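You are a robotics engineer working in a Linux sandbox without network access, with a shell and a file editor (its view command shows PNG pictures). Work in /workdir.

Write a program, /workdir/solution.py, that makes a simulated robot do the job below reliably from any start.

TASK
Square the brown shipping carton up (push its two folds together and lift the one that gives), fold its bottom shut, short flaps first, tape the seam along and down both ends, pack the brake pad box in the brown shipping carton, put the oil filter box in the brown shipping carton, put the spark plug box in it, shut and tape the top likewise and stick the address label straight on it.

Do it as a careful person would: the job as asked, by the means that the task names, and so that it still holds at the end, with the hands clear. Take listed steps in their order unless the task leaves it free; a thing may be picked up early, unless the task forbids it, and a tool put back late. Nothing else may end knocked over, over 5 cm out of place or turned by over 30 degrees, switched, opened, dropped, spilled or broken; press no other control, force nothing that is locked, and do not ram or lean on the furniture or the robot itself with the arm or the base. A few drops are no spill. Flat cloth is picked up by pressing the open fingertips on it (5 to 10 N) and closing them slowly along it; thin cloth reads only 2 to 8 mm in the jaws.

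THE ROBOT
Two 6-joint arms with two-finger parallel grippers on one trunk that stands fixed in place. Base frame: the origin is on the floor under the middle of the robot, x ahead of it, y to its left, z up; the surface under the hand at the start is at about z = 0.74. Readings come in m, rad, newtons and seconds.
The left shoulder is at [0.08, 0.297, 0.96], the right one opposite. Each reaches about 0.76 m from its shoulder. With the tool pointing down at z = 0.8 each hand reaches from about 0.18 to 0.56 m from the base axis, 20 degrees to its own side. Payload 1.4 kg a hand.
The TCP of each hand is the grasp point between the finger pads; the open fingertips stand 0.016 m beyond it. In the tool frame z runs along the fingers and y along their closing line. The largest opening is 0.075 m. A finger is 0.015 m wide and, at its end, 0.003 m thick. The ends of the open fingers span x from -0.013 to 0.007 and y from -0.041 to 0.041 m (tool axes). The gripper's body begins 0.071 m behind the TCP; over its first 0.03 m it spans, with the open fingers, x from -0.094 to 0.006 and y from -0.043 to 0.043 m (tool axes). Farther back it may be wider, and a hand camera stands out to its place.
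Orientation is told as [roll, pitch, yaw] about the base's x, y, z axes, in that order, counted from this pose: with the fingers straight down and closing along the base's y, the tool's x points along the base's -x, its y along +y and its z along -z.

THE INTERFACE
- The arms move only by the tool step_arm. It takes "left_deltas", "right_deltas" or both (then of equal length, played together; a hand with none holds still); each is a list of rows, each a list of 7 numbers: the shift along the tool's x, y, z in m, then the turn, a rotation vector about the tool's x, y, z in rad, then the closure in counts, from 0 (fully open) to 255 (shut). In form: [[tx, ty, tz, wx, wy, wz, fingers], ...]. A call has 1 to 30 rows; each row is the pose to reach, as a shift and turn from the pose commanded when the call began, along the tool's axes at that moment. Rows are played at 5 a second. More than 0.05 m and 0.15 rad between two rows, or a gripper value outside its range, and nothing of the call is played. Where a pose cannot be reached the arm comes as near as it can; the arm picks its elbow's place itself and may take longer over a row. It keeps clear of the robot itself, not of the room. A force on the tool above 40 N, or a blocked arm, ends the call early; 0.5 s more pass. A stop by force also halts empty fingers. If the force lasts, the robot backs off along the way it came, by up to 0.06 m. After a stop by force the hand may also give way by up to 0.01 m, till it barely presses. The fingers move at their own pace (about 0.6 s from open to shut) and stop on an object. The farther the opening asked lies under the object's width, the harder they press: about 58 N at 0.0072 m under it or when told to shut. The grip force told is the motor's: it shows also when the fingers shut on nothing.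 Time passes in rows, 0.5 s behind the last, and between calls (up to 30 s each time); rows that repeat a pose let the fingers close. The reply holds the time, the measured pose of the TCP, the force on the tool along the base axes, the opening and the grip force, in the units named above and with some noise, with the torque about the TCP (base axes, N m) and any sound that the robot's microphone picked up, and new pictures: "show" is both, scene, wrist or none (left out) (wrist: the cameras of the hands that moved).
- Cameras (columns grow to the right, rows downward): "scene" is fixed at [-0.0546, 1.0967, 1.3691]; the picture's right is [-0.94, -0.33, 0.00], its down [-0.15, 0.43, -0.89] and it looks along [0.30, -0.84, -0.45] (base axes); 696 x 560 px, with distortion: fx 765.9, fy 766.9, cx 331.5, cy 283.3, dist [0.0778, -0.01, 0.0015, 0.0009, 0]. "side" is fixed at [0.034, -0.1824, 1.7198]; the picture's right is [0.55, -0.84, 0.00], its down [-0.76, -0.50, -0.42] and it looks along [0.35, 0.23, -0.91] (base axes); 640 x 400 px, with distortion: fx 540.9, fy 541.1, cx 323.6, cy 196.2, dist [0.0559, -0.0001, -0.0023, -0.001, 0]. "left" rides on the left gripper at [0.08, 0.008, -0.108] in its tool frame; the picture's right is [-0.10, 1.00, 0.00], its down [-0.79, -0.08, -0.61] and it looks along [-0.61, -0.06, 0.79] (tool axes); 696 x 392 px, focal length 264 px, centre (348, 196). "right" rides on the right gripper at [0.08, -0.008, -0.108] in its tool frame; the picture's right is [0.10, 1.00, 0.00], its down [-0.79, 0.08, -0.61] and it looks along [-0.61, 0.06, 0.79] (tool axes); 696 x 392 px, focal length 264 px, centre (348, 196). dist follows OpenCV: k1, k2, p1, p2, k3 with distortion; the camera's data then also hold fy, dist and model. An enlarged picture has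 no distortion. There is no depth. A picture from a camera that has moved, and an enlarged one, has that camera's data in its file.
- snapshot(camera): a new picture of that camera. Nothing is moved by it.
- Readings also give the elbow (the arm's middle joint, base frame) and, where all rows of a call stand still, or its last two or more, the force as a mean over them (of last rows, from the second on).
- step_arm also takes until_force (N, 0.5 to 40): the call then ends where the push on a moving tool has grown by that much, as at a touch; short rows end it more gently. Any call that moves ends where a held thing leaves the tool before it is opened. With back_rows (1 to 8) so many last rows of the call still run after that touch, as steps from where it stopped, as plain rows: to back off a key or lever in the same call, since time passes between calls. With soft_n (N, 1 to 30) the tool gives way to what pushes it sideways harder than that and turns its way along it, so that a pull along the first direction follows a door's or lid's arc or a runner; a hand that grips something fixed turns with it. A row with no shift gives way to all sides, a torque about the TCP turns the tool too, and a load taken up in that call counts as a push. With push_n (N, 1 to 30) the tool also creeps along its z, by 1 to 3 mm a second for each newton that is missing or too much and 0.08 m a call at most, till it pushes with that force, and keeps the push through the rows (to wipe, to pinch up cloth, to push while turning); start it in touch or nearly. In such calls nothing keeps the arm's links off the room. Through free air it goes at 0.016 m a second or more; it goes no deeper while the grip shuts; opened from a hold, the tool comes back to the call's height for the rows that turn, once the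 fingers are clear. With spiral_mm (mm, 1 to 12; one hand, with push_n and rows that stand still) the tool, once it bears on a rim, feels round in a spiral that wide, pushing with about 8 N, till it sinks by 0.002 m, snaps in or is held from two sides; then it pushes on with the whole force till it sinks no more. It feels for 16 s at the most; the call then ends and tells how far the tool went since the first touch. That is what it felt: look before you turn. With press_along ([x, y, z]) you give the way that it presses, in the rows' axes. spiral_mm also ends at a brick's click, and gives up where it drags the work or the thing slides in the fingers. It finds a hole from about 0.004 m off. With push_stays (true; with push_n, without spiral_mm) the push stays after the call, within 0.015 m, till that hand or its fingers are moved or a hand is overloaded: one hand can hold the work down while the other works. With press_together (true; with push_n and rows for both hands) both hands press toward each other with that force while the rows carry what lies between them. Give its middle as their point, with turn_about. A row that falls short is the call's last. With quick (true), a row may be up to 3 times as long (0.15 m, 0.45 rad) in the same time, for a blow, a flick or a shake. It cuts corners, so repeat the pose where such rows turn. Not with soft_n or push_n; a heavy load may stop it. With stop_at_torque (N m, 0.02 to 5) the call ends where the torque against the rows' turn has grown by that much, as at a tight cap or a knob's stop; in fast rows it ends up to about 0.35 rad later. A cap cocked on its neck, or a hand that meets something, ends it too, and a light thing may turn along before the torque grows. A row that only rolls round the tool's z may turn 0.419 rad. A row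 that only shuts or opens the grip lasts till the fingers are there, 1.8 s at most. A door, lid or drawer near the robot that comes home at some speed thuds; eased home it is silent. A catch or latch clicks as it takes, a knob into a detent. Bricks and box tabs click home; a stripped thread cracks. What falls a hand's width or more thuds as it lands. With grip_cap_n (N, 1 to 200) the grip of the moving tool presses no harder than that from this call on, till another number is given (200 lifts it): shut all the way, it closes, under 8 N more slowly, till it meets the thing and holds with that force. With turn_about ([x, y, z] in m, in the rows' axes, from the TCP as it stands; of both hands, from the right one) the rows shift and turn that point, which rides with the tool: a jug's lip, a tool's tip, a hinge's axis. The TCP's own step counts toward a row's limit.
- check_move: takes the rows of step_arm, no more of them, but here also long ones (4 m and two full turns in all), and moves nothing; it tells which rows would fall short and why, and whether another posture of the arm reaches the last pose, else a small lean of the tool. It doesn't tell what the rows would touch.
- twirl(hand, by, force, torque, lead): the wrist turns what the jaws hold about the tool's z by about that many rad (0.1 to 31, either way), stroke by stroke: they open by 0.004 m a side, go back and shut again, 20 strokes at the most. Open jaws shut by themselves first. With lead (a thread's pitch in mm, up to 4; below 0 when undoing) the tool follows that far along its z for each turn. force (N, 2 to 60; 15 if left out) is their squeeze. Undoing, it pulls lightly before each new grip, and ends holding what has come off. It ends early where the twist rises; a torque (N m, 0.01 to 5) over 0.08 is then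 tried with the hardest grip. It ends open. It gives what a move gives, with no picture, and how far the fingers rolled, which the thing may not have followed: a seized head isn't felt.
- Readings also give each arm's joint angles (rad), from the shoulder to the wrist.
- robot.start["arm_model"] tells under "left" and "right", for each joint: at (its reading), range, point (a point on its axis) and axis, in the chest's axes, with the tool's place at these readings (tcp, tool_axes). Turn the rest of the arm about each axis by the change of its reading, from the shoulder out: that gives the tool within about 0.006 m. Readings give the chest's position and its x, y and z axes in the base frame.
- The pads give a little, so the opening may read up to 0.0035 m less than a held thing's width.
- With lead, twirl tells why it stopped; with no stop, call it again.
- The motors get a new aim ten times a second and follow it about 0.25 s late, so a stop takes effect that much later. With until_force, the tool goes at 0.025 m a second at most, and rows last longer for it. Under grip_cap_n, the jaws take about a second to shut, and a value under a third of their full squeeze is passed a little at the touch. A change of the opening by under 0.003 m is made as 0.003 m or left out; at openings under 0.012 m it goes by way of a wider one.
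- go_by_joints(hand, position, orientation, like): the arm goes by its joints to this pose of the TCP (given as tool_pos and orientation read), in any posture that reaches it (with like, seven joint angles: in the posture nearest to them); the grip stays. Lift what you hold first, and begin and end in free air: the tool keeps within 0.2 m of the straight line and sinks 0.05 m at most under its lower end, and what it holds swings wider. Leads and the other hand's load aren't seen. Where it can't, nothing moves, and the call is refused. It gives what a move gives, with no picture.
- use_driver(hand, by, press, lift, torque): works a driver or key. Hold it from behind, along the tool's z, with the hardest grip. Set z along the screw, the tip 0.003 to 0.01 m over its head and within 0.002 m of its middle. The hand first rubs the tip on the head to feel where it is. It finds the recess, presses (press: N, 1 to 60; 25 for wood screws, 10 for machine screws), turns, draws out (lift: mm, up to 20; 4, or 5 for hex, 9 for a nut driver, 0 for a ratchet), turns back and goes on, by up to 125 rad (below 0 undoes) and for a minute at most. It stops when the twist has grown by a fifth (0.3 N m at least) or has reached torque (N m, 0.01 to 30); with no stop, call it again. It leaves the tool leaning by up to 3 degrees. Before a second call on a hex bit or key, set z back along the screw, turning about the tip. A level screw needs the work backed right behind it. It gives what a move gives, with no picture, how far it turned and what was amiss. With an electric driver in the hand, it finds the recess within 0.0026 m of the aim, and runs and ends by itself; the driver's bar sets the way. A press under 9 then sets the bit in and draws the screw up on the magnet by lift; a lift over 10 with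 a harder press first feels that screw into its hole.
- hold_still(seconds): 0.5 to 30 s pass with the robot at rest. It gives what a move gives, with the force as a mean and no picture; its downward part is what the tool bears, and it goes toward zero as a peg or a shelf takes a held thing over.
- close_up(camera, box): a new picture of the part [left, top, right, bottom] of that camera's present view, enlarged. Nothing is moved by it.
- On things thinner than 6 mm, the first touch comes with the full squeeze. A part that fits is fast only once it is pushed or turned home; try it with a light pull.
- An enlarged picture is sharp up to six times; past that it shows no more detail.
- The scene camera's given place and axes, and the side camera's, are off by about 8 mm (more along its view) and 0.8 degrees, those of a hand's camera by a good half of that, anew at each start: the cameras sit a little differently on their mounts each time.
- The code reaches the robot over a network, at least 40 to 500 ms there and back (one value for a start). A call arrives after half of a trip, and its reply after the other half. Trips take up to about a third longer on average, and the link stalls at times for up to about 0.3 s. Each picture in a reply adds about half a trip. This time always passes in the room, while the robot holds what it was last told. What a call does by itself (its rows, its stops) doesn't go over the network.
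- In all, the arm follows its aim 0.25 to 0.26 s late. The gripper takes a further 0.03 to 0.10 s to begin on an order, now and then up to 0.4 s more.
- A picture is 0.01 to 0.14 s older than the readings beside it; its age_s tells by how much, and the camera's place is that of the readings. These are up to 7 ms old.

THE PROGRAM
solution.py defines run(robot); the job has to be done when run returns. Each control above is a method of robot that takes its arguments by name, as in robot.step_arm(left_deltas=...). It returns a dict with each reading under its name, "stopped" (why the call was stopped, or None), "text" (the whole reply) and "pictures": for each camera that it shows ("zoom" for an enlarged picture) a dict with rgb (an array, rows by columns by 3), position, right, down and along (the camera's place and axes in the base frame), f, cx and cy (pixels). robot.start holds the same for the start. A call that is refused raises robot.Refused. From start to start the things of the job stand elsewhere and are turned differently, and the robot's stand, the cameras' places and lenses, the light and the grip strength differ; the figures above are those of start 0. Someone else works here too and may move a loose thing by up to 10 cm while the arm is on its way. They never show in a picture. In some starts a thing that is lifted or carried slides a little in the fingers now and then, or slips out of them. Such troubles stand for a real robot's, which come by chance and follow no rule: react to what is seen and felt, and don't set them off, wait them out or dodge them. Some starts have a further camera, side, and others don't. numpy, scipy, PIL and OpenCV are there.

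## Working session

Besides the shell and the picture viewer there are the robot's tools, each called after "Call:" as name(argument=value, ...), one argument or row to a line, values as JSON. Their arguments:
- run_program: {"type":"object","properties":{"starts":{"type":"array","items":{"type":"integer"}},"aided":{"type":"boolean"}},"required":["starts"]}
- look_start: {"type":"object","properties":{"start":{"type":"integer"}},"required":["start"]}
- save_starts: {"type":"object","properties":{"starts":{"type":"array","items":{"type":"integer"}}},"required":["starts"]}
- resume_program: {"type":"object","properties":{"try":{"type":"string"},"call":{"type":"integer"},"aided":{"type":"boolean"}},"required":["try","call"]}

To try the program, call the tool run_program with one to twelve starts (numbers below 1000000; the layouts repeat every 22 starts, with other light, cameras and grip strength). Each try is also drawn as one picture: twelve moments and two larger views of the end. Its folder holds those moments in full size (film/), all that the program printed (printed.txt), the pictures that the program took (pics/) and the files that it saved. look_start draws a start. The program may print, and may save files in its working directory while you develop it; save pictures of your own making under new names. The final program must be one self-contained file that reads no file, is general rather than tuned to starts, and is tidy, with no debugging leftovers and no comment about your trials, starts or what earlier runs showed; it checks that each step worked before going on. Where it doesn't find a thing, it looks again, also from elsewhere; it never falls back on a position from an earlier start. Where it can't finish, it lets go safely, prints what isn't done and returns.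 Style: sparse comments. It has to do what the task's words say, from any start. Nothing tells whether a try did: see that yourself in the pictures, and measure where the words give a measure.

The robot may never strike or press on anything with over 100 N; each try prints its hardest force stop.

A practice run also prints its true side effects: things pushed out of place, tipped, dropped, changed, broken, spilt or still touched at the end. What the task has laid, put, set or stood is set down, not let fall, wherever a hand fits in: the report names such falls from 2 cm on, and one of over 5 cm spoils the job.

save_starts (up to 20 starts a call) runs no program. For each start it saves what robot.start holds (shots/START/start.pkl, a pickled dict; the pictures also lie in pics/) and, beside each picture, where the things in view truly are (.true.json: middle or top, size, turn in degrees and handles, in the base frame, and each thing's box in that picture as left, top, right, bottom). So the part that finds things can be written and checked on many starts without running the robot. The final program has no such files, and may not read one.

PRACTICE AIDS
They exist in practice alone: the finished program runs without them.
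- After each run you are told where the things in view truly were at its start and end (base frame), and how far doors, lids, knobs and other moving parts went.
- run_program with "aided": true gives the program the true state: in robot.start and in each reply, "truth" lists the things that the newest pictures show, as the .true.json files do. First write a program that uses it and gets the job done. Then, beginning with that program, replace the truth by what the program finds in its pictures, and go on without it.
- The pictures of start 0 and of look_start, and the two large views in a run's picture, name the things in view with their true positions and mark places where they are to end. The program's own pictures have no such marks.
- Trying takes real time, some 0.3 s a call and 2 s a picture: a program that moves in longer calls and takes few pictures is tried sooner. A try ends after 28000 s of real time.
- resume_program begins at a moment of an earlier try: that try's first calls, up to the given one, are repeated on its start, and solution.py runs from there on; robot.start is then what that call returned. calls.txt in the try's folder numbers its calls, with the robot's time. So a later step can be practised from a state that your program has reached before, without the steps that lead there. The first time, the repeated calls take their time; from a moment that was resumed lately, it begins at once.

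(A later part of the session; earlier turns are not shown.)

```bash
cd /workdir; cat src/d_things.py src/h_move.py src/i_fold.py
```

```text
# ---------------------------------------------------------------- the things

BOARD = 0.0037
LENGTH, WIDTH, FLAP = 0.21, 0.15, 0.0765
HINGE = {"front": 0.0506, "back": 0.0506, "left": 0.0467, "right": 0.0467}
LID = HINGE["front"] + BOARD
END = {"top": 1.0, "bottom": -1.0}
GOODS = {"brake pad box": vec(0.1, 0.052, 0.028), "oil filter box": vec(0.05, 0.05, 0.042),
         "spark plug box": vec(0.088, 0.025, 0.025)}
FEEDER = vec(0.118, 0.12, 0.075)
LABEL = vec(0.114, 0.076, 0.0)

# The gun's frame: origin under the handle's middle, x toward the roller, z up while it lies on its plate.
ROLLER, ROLLER_RADIUS = vec(0.231, -0.036, 0.029), 0.012
ROLL, ROLL_RADIUS = vec(0.125, 0.024, 0.029), 0.054
GUN_WEIGHT = 4.0
GUN_BALLS = np.array([(x, 0, 0.029, 0.018) for x in np.linspace(-0.05, 0.05, 5)]
                     + [(*(ROLL + 0.038 * heading(a))[:2], z, 0.017) for a in np.arange(8) * math.pi / 4 for z in (0.016, 0.042)]
                     + [(x, y, z, 0.013) for x, y in ((0.229, -0.037), (0.208, -0.02), (0.185, -0.02)) for z in (0.013, 0.029, 0.045)]
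                     + [(0.058, y, 0.006, 0.012) for y in (0.0, 0.02, 0.04)])


class Carton:
    """Frame: origin in the middle of the walls, x toward the top, y toward the left wall, z toward the back wall."""

    def __init__(self, T, angle, flaps=None):
        self.T, self.angle = T, angle
        self.flaps = dict(flaps or {(wall, end): 0.0 for wall in HINGE for end in END})

    def corners(self):
        across, rise = vec(0, LENGTH / 2, 0), WIDTH / 2 * vec(0, -math.cos(self.angle), math.sin(self.angle))
        return [across - rise, -across - rise, rise - across, rise + across]

    def level(self):
        """The frame in the middle with y toward the left wall and z up."""
        return pose(self.T[:3, 3], rz(azimuth(self.T[:3, 1]) - math.pi / 2))

    def floor(self):
        """The frame on the table under the middle of the lying carton's front wall."""
        middle = apply(self.T, sum(self.corners()[:2]) / 2)
        return pose((*middle[:2], TABLE), self.level()[:3, :3])

    def upper_end(self):
        return "top" if self.T[2, 0] > 0 else "bottom"

    def panels(self):
        """Boxes of the walls and flaps; their x runs toward the top or the flap's edge, their z points outward."""
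        out, corners = {}, self.corners()
        for k, wall in enumerate(("front", "right", "back", "left")):
            a, b = corners[k], corners[(k + 1) % 4]
            normal = np.cross(vec(1, 0, 0), unit(b - a))
            middle, half = (a + b + BOARD * normal) / 2, np.linalg.norm(b - a) / 2
            out[wall] = (self.T @ pose(middle, axes(normal, x=vec(1, 0, 0))), vec(HINGE[wall], half, BOARD / 2))
            for end, sign in END.items():
                fold, straight = self.flaps[wall, end], vec(sign, 0, 0)
                along = straight * math.cos(fold) - normal * math.sin(fold)
                R = axes(normal * math.cos(fold) + straight * math.sin(fold), x=along)
                T = pose(middle + HINGE[wall] * straight + FLAP / 2 * along, R)
                out[f"{wall} {end}"] = (self.T @ T, vec(FLAP / 2, half - 0.003, BOARD / 2))
        return out


def gun_boxes(G):
    return {"gun handle": (G @ pose((0, 0, 0.025)), vec(0.065, 0.012, 0.023)),
            "gun roll": (G @ pose(ROLL), vec(0.052, 0.052, 0.03)),
            "gun roller": (G @ pose((0.21, -0.02, 0.029)), vec(0.032, 0.03, 0.03))}


def feeder_boxes(F):
    return {"feeder": (F @ pose((0, 0, FEEDER[2] / 2)), FEEDER / 2),
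            "feeder label": (F @ pose((-0.03, 0, FEEDER[2])), vec(0.057, 0.04, 0.002))}


def leaflet_boxes(F):
    return {"leaflet": (F @ pose(R=ry(rad(30))) @ pose((0.03, 0, 0.152)), vec(0.03, 0.21, 0.153))}


# ---------------------------------------------------------------- moving the carton

STILL = np.zeros(3)
SLACK = dict.fromkeys(SIDES, STILL)
FISTS = dict.fromkeys(SIDES, SHUT)


def leaning(R, toward, angle):
    """The orientation with the hand leant over toward a level direction."""
    return rot(angle * np.cross(UP, toward)) @ R


class Worker:
    def __init__(self, body, eyes):
        self.body, self.eyes = body, eyes

    @property
    def carton(self):
        return self.eyes.carton


class Mover(Worker):
    PINCHES = [(lean, pitch) for lean in (38, 45, 52) for pitch in (55, 45, 65, 35, 75, 25, 15)]

    @staticmethod
    def pinching(side, lean, pitch, off=0.0):
        R = ry(-rad(pitch)) @ rx(-SIGN[side] * rad(lean)) @ DOWN_POSE
        return tip_at(vec(0, SIGN[side] * (LENGTH / 2 + BOARD + 0.003 + off), 0), R)

    def best_pinch(self, side, frames, ignore=()):
        return self.body.best(side, self.PINCHES, lambda o: [F @ self.pinching(side, *o, 0.01) for F in frames],
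                              ignore=("carton", *ignore), width=0)

    def carry(self, frames, force=8):
        """Pinches the carton's end walls and takes its level frame through the given poses."""
        body, L = self.body, frames[0]
        chosen = {side: self.best_pinch(side, frames) for side in SIDES}
        print(chosen)  # dev
        if min(merit for _, merit in chosen.values()) < 0:
            raise Failed("the hands cannot reach the carton's ends")
        extra = 0.0

        def hands(Fs, off=0.0):
            return {side: [F @ self.pinching(side, *chosen[side][0], off + extra) for F in Fs] for side in SIDES}

        def squeeze(F):
            return {side: -SIGN[side] * force * F[:3, 1] for side in SIDES}
        body.go(**{side: T[0] for side, T in hands([L], 0.025).items()}, grip=FISTS)
        body.move(**hands([L], -0.002), speed=0.04)
        body.move(**hands([L]), push=squeeze(L), rows=3, hold=1)
        self.check('pinched')
        extra = sum(SIGN[side] * (arm.tip - apply(arm.aim, TIP)) @ L[:3, 1] for side, arm in body.arm.items()) / 2
        body.move(**hands([L]))
        body.move(**hands(frames[1:-1]), push=squeeze(frames[-1]), speed=0.1)
        self.check('carried')
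        body.move(**hands(frames[-1:]), speed=0.05, hold=1)
        body.move(**hands(frames[-1:], 0.002), push=SLACK, rows=3)
        body.move(**hands(frames[-1:], 0.03), speed=0.08)
        self.check('released')
        self.carton.T = frames[-1] @ inv(L) @ self.carton.T
        self.eyes.note()

    def turn(self, spot, height):
        """Turns the carton's near side up and sets it down with its middle at this height."""
        L = self.carton.level()
        goal, top = shifted(spot, height * UP), TABLE + 0.17
        frames = [L, pose((*L[:2, 3], top - 0.02), L[:3, :3] @ ry(rad(8)))]
        frames += [pose((*blend(L, goal, t)[:2, 3], top), blend(L, goal, t)[:3, :3] @ ry(rad(90 * t))) for t in (0.25, 0.5, 0.75, 1)]
        self.carry(frames + [goal @ pose(R=ry(rad(90)))])

    def place(self, spot):
        L = self.carton.level()
        goal = pose((*spot[:2, 3], L[2, 3]), spot[:3, :3])
        self.carry([L] + [shifted(blend(L, goal, t), 0.018 * UP) for t in (0, 0.25, 0.5, 0.75, 1)] + [goal])

    def slide_flat(self, target):
        """Drags the flat carton under both hands' fingertips until its floor frame is the target."""
        body, B = self.body, self.carton.floor()
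        tips, pulls = {}, {}
        for side, spot in (("left", vec(0, 0.06, 0.011)), ("right", vec(0, -0.17, 0.011))):
            ends = apply(B, spot), apply(target, spot)
            options = [down(yaw, pitch) for pitch in (0.2, 0.5, 0) for yaw in (0, 0.4, -0.4)]
            R, _ = body.best(side, options, lambda R: [tip_at(p + 0.03 * UP, R) for p in ends], ignore=("carton",), width=0)
            tips[side], pulls[side] = tip_at(ends[0], R), ends[1] - ends[0]
        body.go(*(shifted(tips[side], 0.025 * UP) for side in SIDES), grip=FISTS)
        for side in SIDES:
            body.touch(side, -0.04 * UP)
        rest = {side: body.arm[side].aim for side in SIDES}
        body.move(push={side: -3 * UP + 2.5 * unit(pulls[side]) for side in SIDES})
        body.move(*(shifted(rest[side], pulls[side]) for side in SIDES), speed=0.08, hold=1)
        body.move(*(shifted(body.arm[side].aim, 0.05 * UP) for side in SIDES), push=SLACK)
        self.carton.T = target @ inv(B) @ self.carton.T
        self.eyes.note()


# ---------------------------------------------------------------- squaring and folding

class Folder(Worker):
    @staticmethod
    def on_fold(B, angle):
        """The right hand with its fingertips on the fold between the right and back walls, at this wall angle."""
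        R = rx(rad(np.interp(deg(angle), (0, 90, 150), (28, 35, 15)))) @ down(0, rad(15))
        return B @ tip_at(vec(0, -LENGTH / 2 - WIDTH * math.cos(angle), BOARD + WIDTH * math.sin(angle)), R, TIP + (0, 0.003, 0))

    def bend(self, B, start, end, along, backstop=False, speed=0.07):
        """Carries the fold along its arc, bearing on the right wall toward its hinge."""
        wall = B[:3, :3] @ vec(0, -math.cos(end), math.sin(end))
        across = B[:3, :3] @ vec(0, math.sin(end), math.cos(end))
        push = {"right": -along * wall + (3.5 * min(1.0, end) if end > start else 0) * across}
        if backstop:
            push["left"] = -0.8 * (push["right"] @ B[:3, 1]) * B[:3, 1] - 3 * UP
        angles = np.linspace(start, end, 2 + int(abs(end - start) / 0.15))[1:]
        return self.body.move(right=[self.on_fold(B, a) for a in angles], push=push, speed=speed)

    def open_carton(self, height):
        """Pushes the two folds together and lifts the right one; returns the floor frame if the walls came upright."""
        body, B = self.body, self.carton.floor()
        y = B[:3, 1]
        stop = B @ tip_at(vec(0, LENGTH / 2 + 0.014, 0), rx(rad(-28)) @ down(0, rad(15)))
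        beside = shifted(self.on_fold(B, rad(2)), -0.016 * y)
        body.go(shifted(stop, 0.035 * UP), shifted(beside, 0.03 * UP), grip=FISTS)
        body.move(shifted(stop, 0.018 * UP), shifted(beside, 0.01 * UP), speed=0.05)
        for side in SIDES:
            body.touch(side, -0.03 * UP)
        lift = body.right.tip[2] + height - apply(beside, TIP)[2]
        B = shifted(B, (apply(inv(B), body.left.tip)[1] - 0.003 - LENGTH / 2) * y + lift * UP)
        hook = self.on_fold(B, rad(2))
        body.move(right=[shifted(beside, lift * UP), shifted(hook, -0.002 * y)], push={"left": -3 * UP}, speed=0.03)
        body.move(right=shifted(hook, -0.007 * y), speed=0.03, hold=1)
        body.settle("right", tolerance=0.0012, along=UP, tries=5)
        angle, force = rad(2), 8.0
        for _ in range(16):
            aim = angle + min(angle - rad(2), rad(20)) / 2 + rad(1.5) * (force > 8)
            self.bend(B, angle, aim, force, True, 0.03 + 0.06 * angle)
            fold = apply(inv(B), apply(body.right.pose, TIP + (0, 0.003, 0))) - (0, -LENGTH / 2, BOARD)
            before, angle = angle, math.atan2(fold[2], -fold[1])
            reach = np.linalg.norm(fold[1:]) - WIDTH
            self.check(f'open f={force:.0f} aim={deg(aim):.0f} angle={deg(angle):.1f} reach={reach:.3f} left={(body.left.tip - apply(body.left.aim, TIP)) @ y:.3f}')
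            if reach < -0.022 or angle > rad(55):
                break
            force = min(force + 3.5, 26) if angle < rad(12) or reach > 0.004 else max(force - 4, 12)
        opened = angle > rad(55) and abs(reach) < 0.022
        if opened:
            self.bend(B, angle, rad(90), 9, True)
            body.move(left=[shifted(stop, 0.02 * y + 0.02 * UP), shifted(stop, 0.17 * y + 0.16 * UP)], push={"left": STILL}, speed=0.2)
            return B
        body.move(*(shifted(body.arm[side].aim, (0.02 * SIGN[side] * y + 0.04 * UP)) for side in SIDES), push=SLACK, speed=0.05)
        return None

    def overbend(self, B):
        """Bends the walls well past upright, so that they spring back to about square."""
        body = self.body
        self.bend(B, rad(90), rad(115), 8)
        self.bend(B, rad(115), rad(146), 4)
        body.move(right=body.right.aim, hold=2)
        self.check('bent')
        self.bend(B, rad(146), rad(90), 2, speed=0.1)
        body.move(right=shifted(body.right.aim, 0.04 * UP - 0.02 * B[:3, 1]), push={"right": STILL})
        self.carton.T, self.carton.angle = pose((*B[:2, 3], TABLE + WIDTH / 2 + BOARD), B[:3, :3]), math.pi / 2
        self.check('free')

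    @staticmethod
    def on_short_flap(L, side, angle, face=1, radius=0.055):
        """Fingertips on a short flap's outer face, or with a face of -1 on its inner one."""
        s, degrees = SIGN[side], deg(angle)
        roll = np.interp(degrees, (-50, 0, 100, 140), (40, 20, 20, 3)) if face > 0 else np.interp(degrees, (-50, 0), (10, 2))
        inward, outward = vec(0, -s * math.sin(angle), math.cos(angle)), vec(0, s * math.cos(angle), math.sin(angle))
        point = vec(-0.026, s * (LENGTH + BOARD) / 2, HINGE[side]) + radius * inward + face * (BOARD / 2 + 0.002) * outward
        return L @ tip_at(point, rx(-s * rad(roll)) @ down(0, rad(np.interp(degrees, (90, 130), (15, 0)))))

    def sweep(self, L, start, end, face=1, **args):
        angles = np.radians(np.linspace(start, end, 2 + int(abs(end - start) / 15)))
        self.body.move(**{side: [self.on_short_flap(L, side, a, face) for a in angles] for side in SIDES}, **args)

    def fold_short(self):
        """Both hands fold the short flaps far enough in that they stay level."""
        body, L = self.body, self.carton.level()
        start = deg(min(self.carton.flaps[side, self.carton.upper_end()] for side in SIDES))
        body.go(**{side: self.on_short_flap(L, side, rad(start - 22)) for side in SIDES}, grip=FISTS)
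        self.sweep(L, start - 15, 90, speed=0.07)
        self.check('level')
        self.sweep(L, 90, 152, speed=0.06, hold=25)
        self.check('folded')
        self.sweep(L, 152, 30, speed=0.12)
        self.check('back')

    def spread_short(self):
        """Bends the short flaps outward to make room for a hand."""
        body, L = self.body, self.carton.level()
        inside = {side: self.on_short_flap(L, side, rad(22), -1) for side in SIDES}
        body.go(**{side: shifted(T, 0.06 * UP) for side, T in inside.items()}, grip=FISTS)
        body.move(**inside, speed=0.08)
        self.sweep(L, 10, -75, -1, speed=0.06, hold=15)
        self.check('spread')
        self.sweep(L, -75, -5, -1, speed=0.12)
        body.move(**{side: shifted(arm.aim, 0.04 * UP) for side, arm in body.arm.items()})
        self.check('back')

    def fold_long(self, side):
        """One hand folds the long flap on its side while the other bears against the opposite wall."""
        body, L, mate = self.body, self.carton.level(), OTHER[side]
        out, half = vec(SIGN[side], 0, 0), (WIDTH + BOARD) / 2
        hinge = half * out + HINGE["front"] * UP

        def facing(a):
            return out * math.cos(a) + UP * math.sin(a)

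        def on_flap(a, R, off=0.0):
            radius = np.interp(deg(a), (50, 90), (0.063, 0.053))
            return L @ tip_at(hinge + radius * facing(a + math.pi / 2) + (0.004 + off) * facing(a), R)

        def on_wall(R, off=0.0):
            return L @ tip_at(0.034 * UP - (half + 0.004 + off) * out, R)

        def options(away):
            return [leaning(down(rad(yaw), rad(pitch)), away, rad(lean))
                    for yaw in (0, -90, -110, -130) for lean in (20, 0, 35) for pitch in (15, 40, 55)]
        R, m = body.best(side, options(out), lambda R: [on_flap(0, R, 0.028)], width=0,
                         also=lambda R: body.merit(side, [on_flap(a, R) for a in np.radians([0, 45, 90])], ("carton",), 0))
        Rb, mb = body.best(mate, options(-out), lambda R: [on_wall(R, 0.028)], width=0,
                           also=lambda R: body.merit(mate, [on_wall(R)], ("carton",), 0))
        print(side, R[:, 2], m, Rb[:, 2], mb)  # dev
        body.go(**{side: on_flap(0, R, 0.022), mate: on_wall(Rb, 0.022)}, grip=FISTS)
        body.move(**{side: on_flap(0, R), mate: on_wall(Rb)}, speed=0.05)
        angle, force = 0.0, 7.0
        for _ in range(12):
            aim = min(math.pi / 2, angle + rad(20))
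            push = -force * L[:3, :3] @ facing(max(aim, rad(25)))
            body.move(**{side: on_flap(aim, R)}, push={side: push, mate: -push * (1, 1, 0)}, speed=0.06, hold=1, rows=2)
            give = (apply(inv(L), body.arm[mate].tip) @ out + half + 0.004) * out
            tip = apply(inv(L), body.arm[side].tip) - give - hinge
            angle = math.atan2(-tip @ out, tip[2]) + 0.004 / np.linalg.norm(tip)
            force = np.clip(force + 10 * (aim - angle - 0.03), 3, 14)
            self.check(f'fold {deg(angle):.0f} f={force:.1f} r={np.linalg.norm(tip):.3f} give={give @ out:.3f}')
            if angle > rad(80):
                break
        body.move(**{side: on_flap(math.pi / 2, R, -0.003)}, push={side: -(force + 1) * UP, mate: STILL}, hold=15)
        body.move(**{side: [on_flap(rad(a), R, 0.004) for a in (65, 45, 25)], mate: [on_wall(Rb, 0.022)]}, push={side: STILL})
        self.check('back')
```

```bash
cd /workdir; cat src/j_tape.py src/k_pack.py src/l_label.py src/y_job.py
```

```text
# ---------------------------------------------------------------- taping

class Taper(Worker):
    GRASP = pose((0.035, 0, 0.024), down(math.pi, rad(-10)))
    HOLD = tip_at(vec(0, 0.07, LID), down(rad(-90), rad(38)))
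    ANCHORS = [tip_at(vec(0.05, 0.02, LID), leaning(down(rad(spin)), heading(rad(way)), rad(lean)))
               for lean in (62, 52, 70) for way in (30, 10, 50) for spin in (-90, -135, -45)]
    # The roller's way: along the seam, over the lid, the handle's lean in degrees, and the push ahead and down.
    NEAR_END = [(-0.119, -0.047, 0, 0, 0), (-0.119, -0.047, 0, 5.5, 0), (-0.119, -0.02, 0, 5, -1), (-0.119, -0.002, 2, 3, -1),
                (-0.117, 0.016, 5, 1.5, -0.5), (-0.1, 0.015, 10, 1, 0), (-0.097, 0.012, 12, 1, 5)]
    NEAR_HALF = [(-0.07, 0.012, 15, 1, 6), (-0.04, 0.012, 15, 1, 8), (-0.01, 0.012, 15, 1, 9)]
    FAR_HALF = [(0.02, 0.012, 22, 1, 7), (0.05, 0.012, 30, 1, 7), (0.08, 0.012, 38, 1, 7), (0.096, 0.012, 42, 1, 6)]
    FAR_END = [(0.105, 0.012, 42, 1, 1), (0.124, 0.008, 42, 0.5, 0), (0.121, -0.008, 42, -3, 0.5), (0.121, -0.028, 42, -5, 1),
               (0.121, -0.047, 42, -5, 1)]
    CUT = [(0.135, -0.047, 42, 0, 0), (0.16, -0.02, 35, 0.5, 0), (0.19, 0.02, 25, 1, 0), (0.21, 0.04, 20, 1, 0)]

    @staticmethod
    def gun_at(L, along, height, tilt, across=0.0):
        """The gun upright over the seam, with its roller here and its handle leaning ahead by the tilt."""
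        R = axes(vec(-1, 0, 0), x=vec(0, -math.sin(rad(tilt)), -math.cos(rad(tilt))))
        return L @ pose(vec(across, along, LID + height), R) @ pose(-ROLLER)

    def seize(self, H):
        body, G = self.body, self.eyes.poses["gun"]
        body.go(right=shifted(G @ H, 0.06 * UP), grip={"right": 0.06})
        body.move(right=shifted(G @ H, 0.008 * UP), speed=0.08)
        body.settle("right")
        body.move(right=G @ H, speed=0.04)
        body.grip("right", SHUT)
        self.eyes.take("gun")
        self.hold(H)
        body.move(right=shifted(G @ H, 0.03 * UP), speed=0.05, hold=1)
        print('width', body.right.width)  # dev

    def hold(self, H):
        arm, self.H = self.body.right, H
        arm.carried = np.c_[apply(inv(H), GUN_BALLS[:, :3]), GUN_BALLS[:, 3]]
        arm.weight, arm.weight_at, arm.push_at = GUN_WEIGHT, apply(inv(H), (0.12, 0.015, 0.029)), apply(inv(H), ROLLER)

    def lay(self, G):
        body, T = self.body, G @ self.H
        body.go(right=shifted(T, 0.04 * UP))
        body.move(right=shifted(T, 0.002 * UP), speed=0.04, hold=1)
        body.right.let_go()
        body.move(right=T, hold=1)
        body.grip("right", 0.06)
        body.move(right=shifted(T, 0.07 * UP))
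        self.eyes.put("gun", G)

    def shift_gun(self, goal):
        body, G = self.body, self.eyes.poses["gun"]
        options = [pose((0.03, 0, 0.024), down(0, rad(p))) for p in (30, 15, 45, 0)]
        H, merit = body.best("right", options, lambda H: [shifted(F @ H, z * UP) for F in (G, goal) for z in (0, 0.07)], ignore=("gun", "table"))
        print('shift gun', merit)  # dev
        self.seize(H)
        self.lay(goal)

    def hold_flaps(self, L):
        body, T = self.body, L @ self.HOLD
        body.go(left=shifted(T, 0.06 * UP), grip={"left": OPEN})
        body.move(left=shifted(T, 0.035 * UP), speed=0.05)
        body.move(left=T, push={"left": -10 * UP}, speed=0.04, hold=1)
        body.move(push={"left": -12 * UP}, grip={"left": 0.034}, rows=3, hold=2)
        self.check('held')

    def roll(self, L, way, held=True):
        """Leads the roller along the way; a left hand that holds the carton bears against its push."""
        body, ahead = self.body, L[:3, 1]
        for along, height, tilt, forward, downward in way:
            push = {"right": forward * ahead - downward * UP}
            if held:
                push["left"] = -12 * UP - 0.6 * forward * ahead
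            body.move(right=self.gun_at(L, along, height, tilt, self.across) @ self.H, push=push, speed=0.04, hold=1, rows=2)
            self.across -= 0.7 * apply(inv(L) @ body.right.pose @ inv(self.H), ROLLER)[0]
            self.gun_report(f'{along} {height}')

    def anchor(self, L):
        """The left fingertips press the carton on the table, clear of the gun's way down the far end."""
        body = self.body
        way = [solve("right", self.gun_at(L, *row[:3]) @ self.H)[0] for row in (self.FAR_HALF[-1], self.FAR_END[-1], self.CUT[-1])]

        def clear(A):
            return min(body.room("left", ("",), 0, q)(solve("left", L @ A)[0]).min() for q in way) / 0.03
        A, merit = body.best("left", self.ANCHORS, lambda A: [shifted(L @ A, 0.03 * UP)], clear, width=0)
        print('anchor', merit, A[:3, 2])  # dev
        body.go(left=shifted(L @ A, 0.03 * UP), grip={"left": SHUT})
        body.move(left=shifted(L @ A, 0.004 * UP), speed=0.05)
        body.move(push={"left": -12 * UP}, rows=4, hold=1)

    def tape(self):
        body, eyes = self.body, self.eyes
        self.hold_flaps(self.carton.level())
        self.seize(self.GRASP)
        body.go(right=self.gun_at(self.carton.level(), -0.16, -0.04, 0) @ self.H)
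        eyes.look()
        self.hold(eyes.gun_in_hand(self.H))
        L, self.across = self.carton.level(), 0.0
        body.move(right=self.gun_at(L, -0.135, -0.047, 0) @ self.H)
        body.settle("right")
        self.mark('ready')
        self.finish_tape(L)

    def finish_tape(self, L):
        body = self.body
        self.roll(L, self.NEAR_END + self.NEAR_HALF)
        body.move(left=shifted(body.left.aim, 0.03 * UP), push={"left": STILL}, speed=0.04)
        body.move(left=shifted(body.left.aim, 0.05 * UP + 0.06 * L[:3, 1] + 0.04 * L[:3, 0]))
        body.go(left=pose((0.4, 0.45, 1.0), down(0, 0.6)))
        self.roll(L, self.FAR_HALF, held=False)
        self.anchor(L)
        self.mark('anchored')
        self.roll(L, self.FAR_END + self.CUT)
        body.move(left=shifted(body.left.aim, 0.05 * UP), push=SLACK, speed=0.06)
        body.rest("left")


# ---------------------------------------------------------------- the goods

class Packer(Worker):
    # Where each box goes: across and along the carton, the hand's pitch in degrees, and the grip's offset from its middle.
    PLACES = {"brake pad box": (-0.029, 0.048, -15, 0.003), "oil filter box": (0.031, -0.004, 0, 0.0),
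              "spark plug box": (-0.026, -0.054, 15, -0.015)}

    @staticmethod
    def grasps(name, pitches, offset=0.0):
        """Tool poses that take a box across its width, in its frame on the table."""
        size = GOODS[name]
        turns = range(4) if size[0] == size[1] else (0, 2)
        return [pose(R=rz(k * math.pi / 2)) @ tip_at(vec(offset, 0, max(0.011, size[2] - 0.02)), down(0, rad(pitch)))
                for pitch in pitches for k in turns]

    def packing_grasps(self, name):
        return self.grasps(name, self.PLACES[name][2:3], self.PLACES[name][3])

    def ease(self, side, name, T):
        return self.body.merit(side, [T, shifted(T, 0.06 * UP)], ("table", name), GOODS[name][1] + 0.025)

    def handy(self, name, P, spot):
        """How well the left hand could take the box here once the open carton stands on the spot."""
        carton = shifted(spot, 0.15 * UP), vec(0.08, 0.165, 0.02)
        return max(self.body.merit("left", [P @ H, shifted(P @ H, 0.06 * UP)], ("table", "carton", name), OPEN, extra=[carton])
                   for H in self.packing_grasps(name))

    def pick(self, side, name, H):
        body, T, size = self.body, self.eyes.poses[name] @ H, GOODS[name]
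        body.go(**{side: shifted(T, 0.06 * UP)}, grip={side: min(OPEN, size[1] + 0.025)})
        body.move(**{side: T}, speed=0.08, hold=1)
        print('width', body.grip(side, SHUT, 12))  # dev
        self.eyes.take(name)
        body.move(**{side: shifted(T, 0.08 * UP)})
        reach = (size[0] - size[1]) / 2
        body.arm[side].carried = np.array([(*apply(inv(H), (x, 0, size[2] / 2)), size[1] * 0.6) for x in (-reach, 0, reach)])

    def set_down(self, side, name, T):
        """Lowers the box until it stands, lets go and draws the fingers out."""
        body = self.body
        body.move(**{side: shifted(T, 0.012 * UP)}, speed=0.06)
        body.touch(side, -0.025 * UP)
        print('set down', body.arm[side].pose[:3, 3] - T[:3, 3])  # dev
        body.grip(side, GOODS[name][1] + 0.01)
        body.arm[side].let_go()
        body.move(**{side: shifted(body.arm[side].aim, 0.055 * UP)}, speed=0.08)

    def shift_box(self, name, places, spot):
        """Moves a box to the first of the places from which it can be packed."""
        T = self.eyes.poses[name]
        options = [(self.ease(side, name, T @ H), side, H) for side in SIDES for H in self.grasps(name, (0, 15, -15, 30, 45))]
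        options = sorted((o for o in options if o[0] > 0.1), key=lambda o: -round(o[0], 1))[:6]
        goals = [pose((*place, TABLE), rz(rad(yaw))) for place in places for yaw in range(-90, 90, 30)]
        later = [self.handy(name, P, spot) for P in goals]
        plans = [(min(merit, self.ease(side, name, P @ F @ H), then, 0.6) - 0.001 * k, side, H, P @ F)
                 for merit, side, H in options for k, (P, then) in enumerate(zip(goals, later)) if then > 0.2
                 for F in (np.eye(4), pose(R=rz(math.pi)))]
        merit, side, H, P = max(plans, key=lambda plan: plan[0])
        print(name, merit, side, P[:3, 3])  # dev
        self.pick(side, name, H)
        self.body.go(**{side: shifted(P @ H, 0.05 * UP)})
        self.set_down(side, name, P @ H)
        self.eyes.put(name, P)

    def pack(self, name):
        body, L = self.body, self.carton.level()
        across, along, _, _ = self.PLACES[name]
        grasps = self.packing_grasps(name)
        H = max(grasps, key=lambda H: self.ease("left", name, self.eyes.poses[name] @ H))
        print(name, self.ease("left", name, self.eyes.poses[name] @ H))  # dev
        self.pick("left", name, H)

        def inside(share, height):
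            R = leaning(rz(rad(-90)), vec(-1, 0, 0), share * across * 4.5)
            return eased("left", L @ pose((share * across, along, height - HINGE["left"]), R) @ grasps[0])
        body.go(left=inside(0.2, 0.2))
        body.move(left=[inside(0.2, 0.14), inside(0.2, 0.085)], speed=0.08)
        body.settle("left")
        body.move(left=inside(1, 0.05), speed=0.05)
        self.check('inside')
        self.set_down("left", name, inside(1, 0))
        body.move(left=[inside(0.2, height) for height in (0.085, 0.14, 0.2)], speed=0.1)
        self.check('packed')


# ---------------------------------------------------------------- the label

class Labeller(Worker):
    THIRD, PINCHED = LABEL[0] / 3, 0.024

    @staticmethod
    def pointing(pitch):
        """The hand pointing ahead and down with one finger over the other."""
        return axes(vec(math.cos(pitch), 0, -math.sin(pitch)), y=UP)

    def taking(self, pitch):
        """Poses in front of the label's free end, round it, holding it, and away with it."""
        R, crease = self.pointing(pitch), vec(-0.026 - self.THIRD / 2, 0, FEEDER[2])
        held = crease - self.PINCHED * R[:, 2]
        points = [crease - (self.PINCHED + 0.028, 0, 0), crease - (self.PINCHED, 0, 0), held, held + (-0.02, 0, 0.04), held + (-0.02, 0, 0.12)]
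        return [self.eyes.poses["feeder"] @ tip_at(p, R) for p in points]

    def laying(self, M, pitch):
        """Poses that land the label's hanging end and then lay it flat round the middle of the frame."""
        R = self.pointing(pitch)
        points = [vec(LABEL[0] / 2 - 2 * self.THIRD * math.cos(a), 0, 2 * self.THIRD * math.sin(a)) - self.PINCHED * R[:, 2]
                  for a in np.linspace(pitch + rad(17), 0, 5)]
        return [M @ tip_at(p, R) for p in [points[0] + 0.03 * UP] + points]

    def stick(self):
        body, L = self.body, self.carton.level()
        M = L @ pose((-0.032, 0, LID), rz(rad(90)))
        pitch, m1 = body.best("right", np.radians([30, 38, 46, 54, 62]), self.taking, ignore=("feeder",), width=0.035)
        lay_pitch, m2 = body.best("right", np.radians([38, 30, 46]), lambda p: self.laying(M, p), ignore=("carton",), width=0.012)
        print('label', deg(pitch), m1, deg(lay_pitch), m2)  # dev
        before, around, holding, *away = self.taking(pitch)
        body.go(right=before, grip={"right": 0.035})
        body.move(right=around, speed=0.03, hold=1)
        body.move(right=holding, grip={"right": SHUT}, rows=3, hold=4)
        body.move(right=away, speed=0.05)
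        body.right.carried = np.array([(0, -0.015, 0.07, 0.045)])
        over, *lowering = self.laying(M, lay_pitch)
        body.go(right=over)
        body.move(right=lowering, speed=0.03, hold=1)
        body.right.let_go()
        self.check('laid')
        spots = [apply(M, (k * self.THIRD, side * 0.018, 0)) for k in (0, 1, -1) for side in (1, -1)]
        options = [leaning(down(rad(yaw), rad(pitch)), M[:3, 0], rad(lean)) for lean in (20, 0, 35) for yaw in (-40, -90, 0) for pitch in (15, 35)]
        R, merit = body.best("left", options, lambda R: [tip_at(p + 0.02 * UP, R) for p in spots[:4]], ignore=("carton",), width=0, alone=False)
        print('press', merit)  # dev
        body.go(left=tip_at(spots[0] + 0.03 * UP, R), grip={"left": SHUT})
        for k, spot in enumerate(spots):
            body.move(left=tip_at(spot + 0.015 * UP, R))
            body.move(left=tip_at(spot, R), push={"left": -6 * UP}, speed=0.03, hold=2)
            if k == 1:
                body.grip("right", 0.012)
                body.move(right=shifted(body.right.aim, -0.035 * M[:3, 0] + 0.005 * UP), speed=0.03)
                body.move(right=shifted(body.right.aim, -0.05 * M[:3, 0] + 0.06 * UP))
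            body.move(left=tip_at(spot + 0.015 * UP, R), push={"left": STILL})
        self.check('stuck')


# ---------------------------------------------------------------- the job

class Job:
    def __init__(self, robot):
        self.body = Body(robot)
        self.eyes = Eyes(self.body)
        self.mover, self.folder, self.taper, self.packer, self.labeller = (
            kind(self.body, self.eyes) for kind in (Mover, Folder, Taper, Packer, Labeller))

    def on_table(self, points):
        """How far the points stay inside the table's edges."""
        local = apply(inv(self.eyes.poses["table"]), points)
        return min(local[:, 0].min(), 0.6 - np.abs(local[:, 1]).max())

    def suits_taping(self, spot):
        body, taper, loose = self.body, self.taper, ("carton", "gun", *GOODS)
        merit = self.on_table(apply(spot, [(x, y, 0) for x in (-0.08, 0.08) for y in (-0.11, 0.11)])) / 0.02
        for height in (0.127, 0.054):
            L = shifted(spot, height * UP)
            way = [taper.gun_at(L, *row[:3]) @ taper.GRASP for row in ((-0.15, -0.047, 0), taper.NEAR_HALF[0], taper.FAR_END[-1], taper.CUT[-1])]
            taper.hold(taper.GRASP)
            merit = min(merit, body.merit("right", way, loose, 0.022))
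            body.right.let_go()
            if merit < 0:
                break
            merit = min(merit, body.merit("left", [L @ taper.HOLD], loose), max(body.merit("left", [L @ A], loose, 0) for A in taper.ANCHORS[:9]),
                        *(self.mover.best_pinch(side, [L, pose(apply(self.turn_spot, height * UP))], loose)[1] for side in SIDES))
        return merit

    def plan(self):
        eyes, body = self.eyes, self.body
        x = max(0.38, min(eyes.carton.floor()[0, 3] + 0.02, 0.5))
        feeder = eyes.poses["feeder"]
        self.flat_spot = pose((x, 0.02 if feeder[0, 3] > x + 0.2 else max(0.02, feeder[1, 3] + 0.415), TABLE))
        self.turn_spot = pose((x, 0.02, TABLE))
        spots = [pose((x, y, TABLE), rz(rad(yaw))) for yaw in (55, 48, 62) for y in (-0.06, -0.03, -0.09, 0) for x in (0.44, 0.41, 0.47, 0.38, 0.5)]
        merits = [min(0.8, self.suits_taping(spot)) - 0.001 * k for k, spot in enumerate(spots)]
        self.tape_spot = spots[int(np.argmax(merits))]
        print('tape spot', self.tape_spot[:3, 3], deg(azimuth(self.tape_spot[:3, 0])), max(merits))  # dev
        self.gun_home = G = eyes.poses["gun"]
        shifts = sorted(itertools.product(np.arange(-0.2, 0.01, 0.04), np.arange(-0.06, 0.1, 0.03)), key=np.linalg.norm)
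        stations = [pose(apply(G, ROLL * (1, 1, 0)) + (*shift, 0), rz(rad(yaw))) @ pose(-ROLL * (1, 1, 0)) for shift in shifts for yaw in (35, 25, 45, 55)]

        def clear(S):
            balls = apply(S, GUN_BALLS[:, :3])
            return min(self.on_table(balls[5:]) / 0.02, (box_distance(balls, body.boxes["feeder"]) - GUN_BALLS[:, 3]).min() / 0.025)
        self.gun_station, merit = body.best("right", stations, lambda S: [shifted(S @ Taper.GRASP, z * UP) for z in (0, 0.08)],
                                            lambda S: min(0.6, clear(S)), ignore=("gun", "table"))
        print('station', self.gun_station[:3, 3], deg(azimuth(self.gun_station[:3, 0])), merit)  # dev

    def make_room(self):
        eyes, B, target = self.eyes, self.eyes.carton.floor(), self.flat_spot
        zones = [(blend(B, target, t) @ pose((0, -0.075, 0)), vec(0.137, 0.19, 1)) for t in (0.3, 0.6, 1)]
        zones += [(target @ pose((0, 0.1, 0)), vec(0.137, 0.09, 1)), (self.tape_spot, vec(0.12, 0.17, 1))]
        for name in GOODS:
            T, half = self.body.boxes[name]
            outline = apply(T, half * np.array(list(itertools.product((-1, 0, 1), (-1, 1), (0,)))))
            easy = self.packer.handy(name, eyes.poses[name], self.turn_spot) > 0.3
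            if not easy or min(box_distance(outline, zone).min() for zone in zones) < 0:
                grid = np.array([(x, y, TABLE) for x in np.arange(target[0, 3] - 0.04, 0.66, 0.03) for y in np.arange(0.1, target[1, 3] + 0.4, 0.03)])
                clear = np.min([box_distance(grid, zone) for zone in zones]
                               + [box_distance(grid, self.body.boxes[other]) - 0.03 for other in GOODS if other != name], 0)
                grid = grid[clear > np.linalg.norm(half[:2]) + 0.005]
                self.packer.shift_box(name, grid[np.argsort(np.linalg.norm(grid[:, :2] - (0.42, 0.3), axis=1))][:8, :2], self.turn_spot)

    def square(self):
        for height in (0.005, 0.004, 0.0065, 0.003, 0.008):
            if (np.array(gap(self.eyes.carton.floor(), self.flat_spot)) > (0.015, 0.08)).any():
                self.mover.slide_flat(self.flat_spot)
                self.eyes.look()
            B = self.folder.open_carton(height)
            if B is not None:
                self.folder.overbend(B)
            self.eyes.look()
            if abs(self.eyes.carton.angle - math.pi / 2) < rad(15):
                return
        raise Failed("the carton does not open")

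    def turn_over(self, *heights):
        for height in heights:
            self.mover.turn(self.turn_spot, height)
            self.eyes.look()

    def shut(self):
        self.folder.fold_short()
        self.eyes.look()
        self.mover.place(self.tape_spot)
        self.eyes.look()
        for side in SIDES:
            self.folder.fold_long(side)
            self.eyes.look()

    def tape(self):
        self.taper.tape()
        self.taper.lay(self.gun_station)
        self.eyes.look()
```

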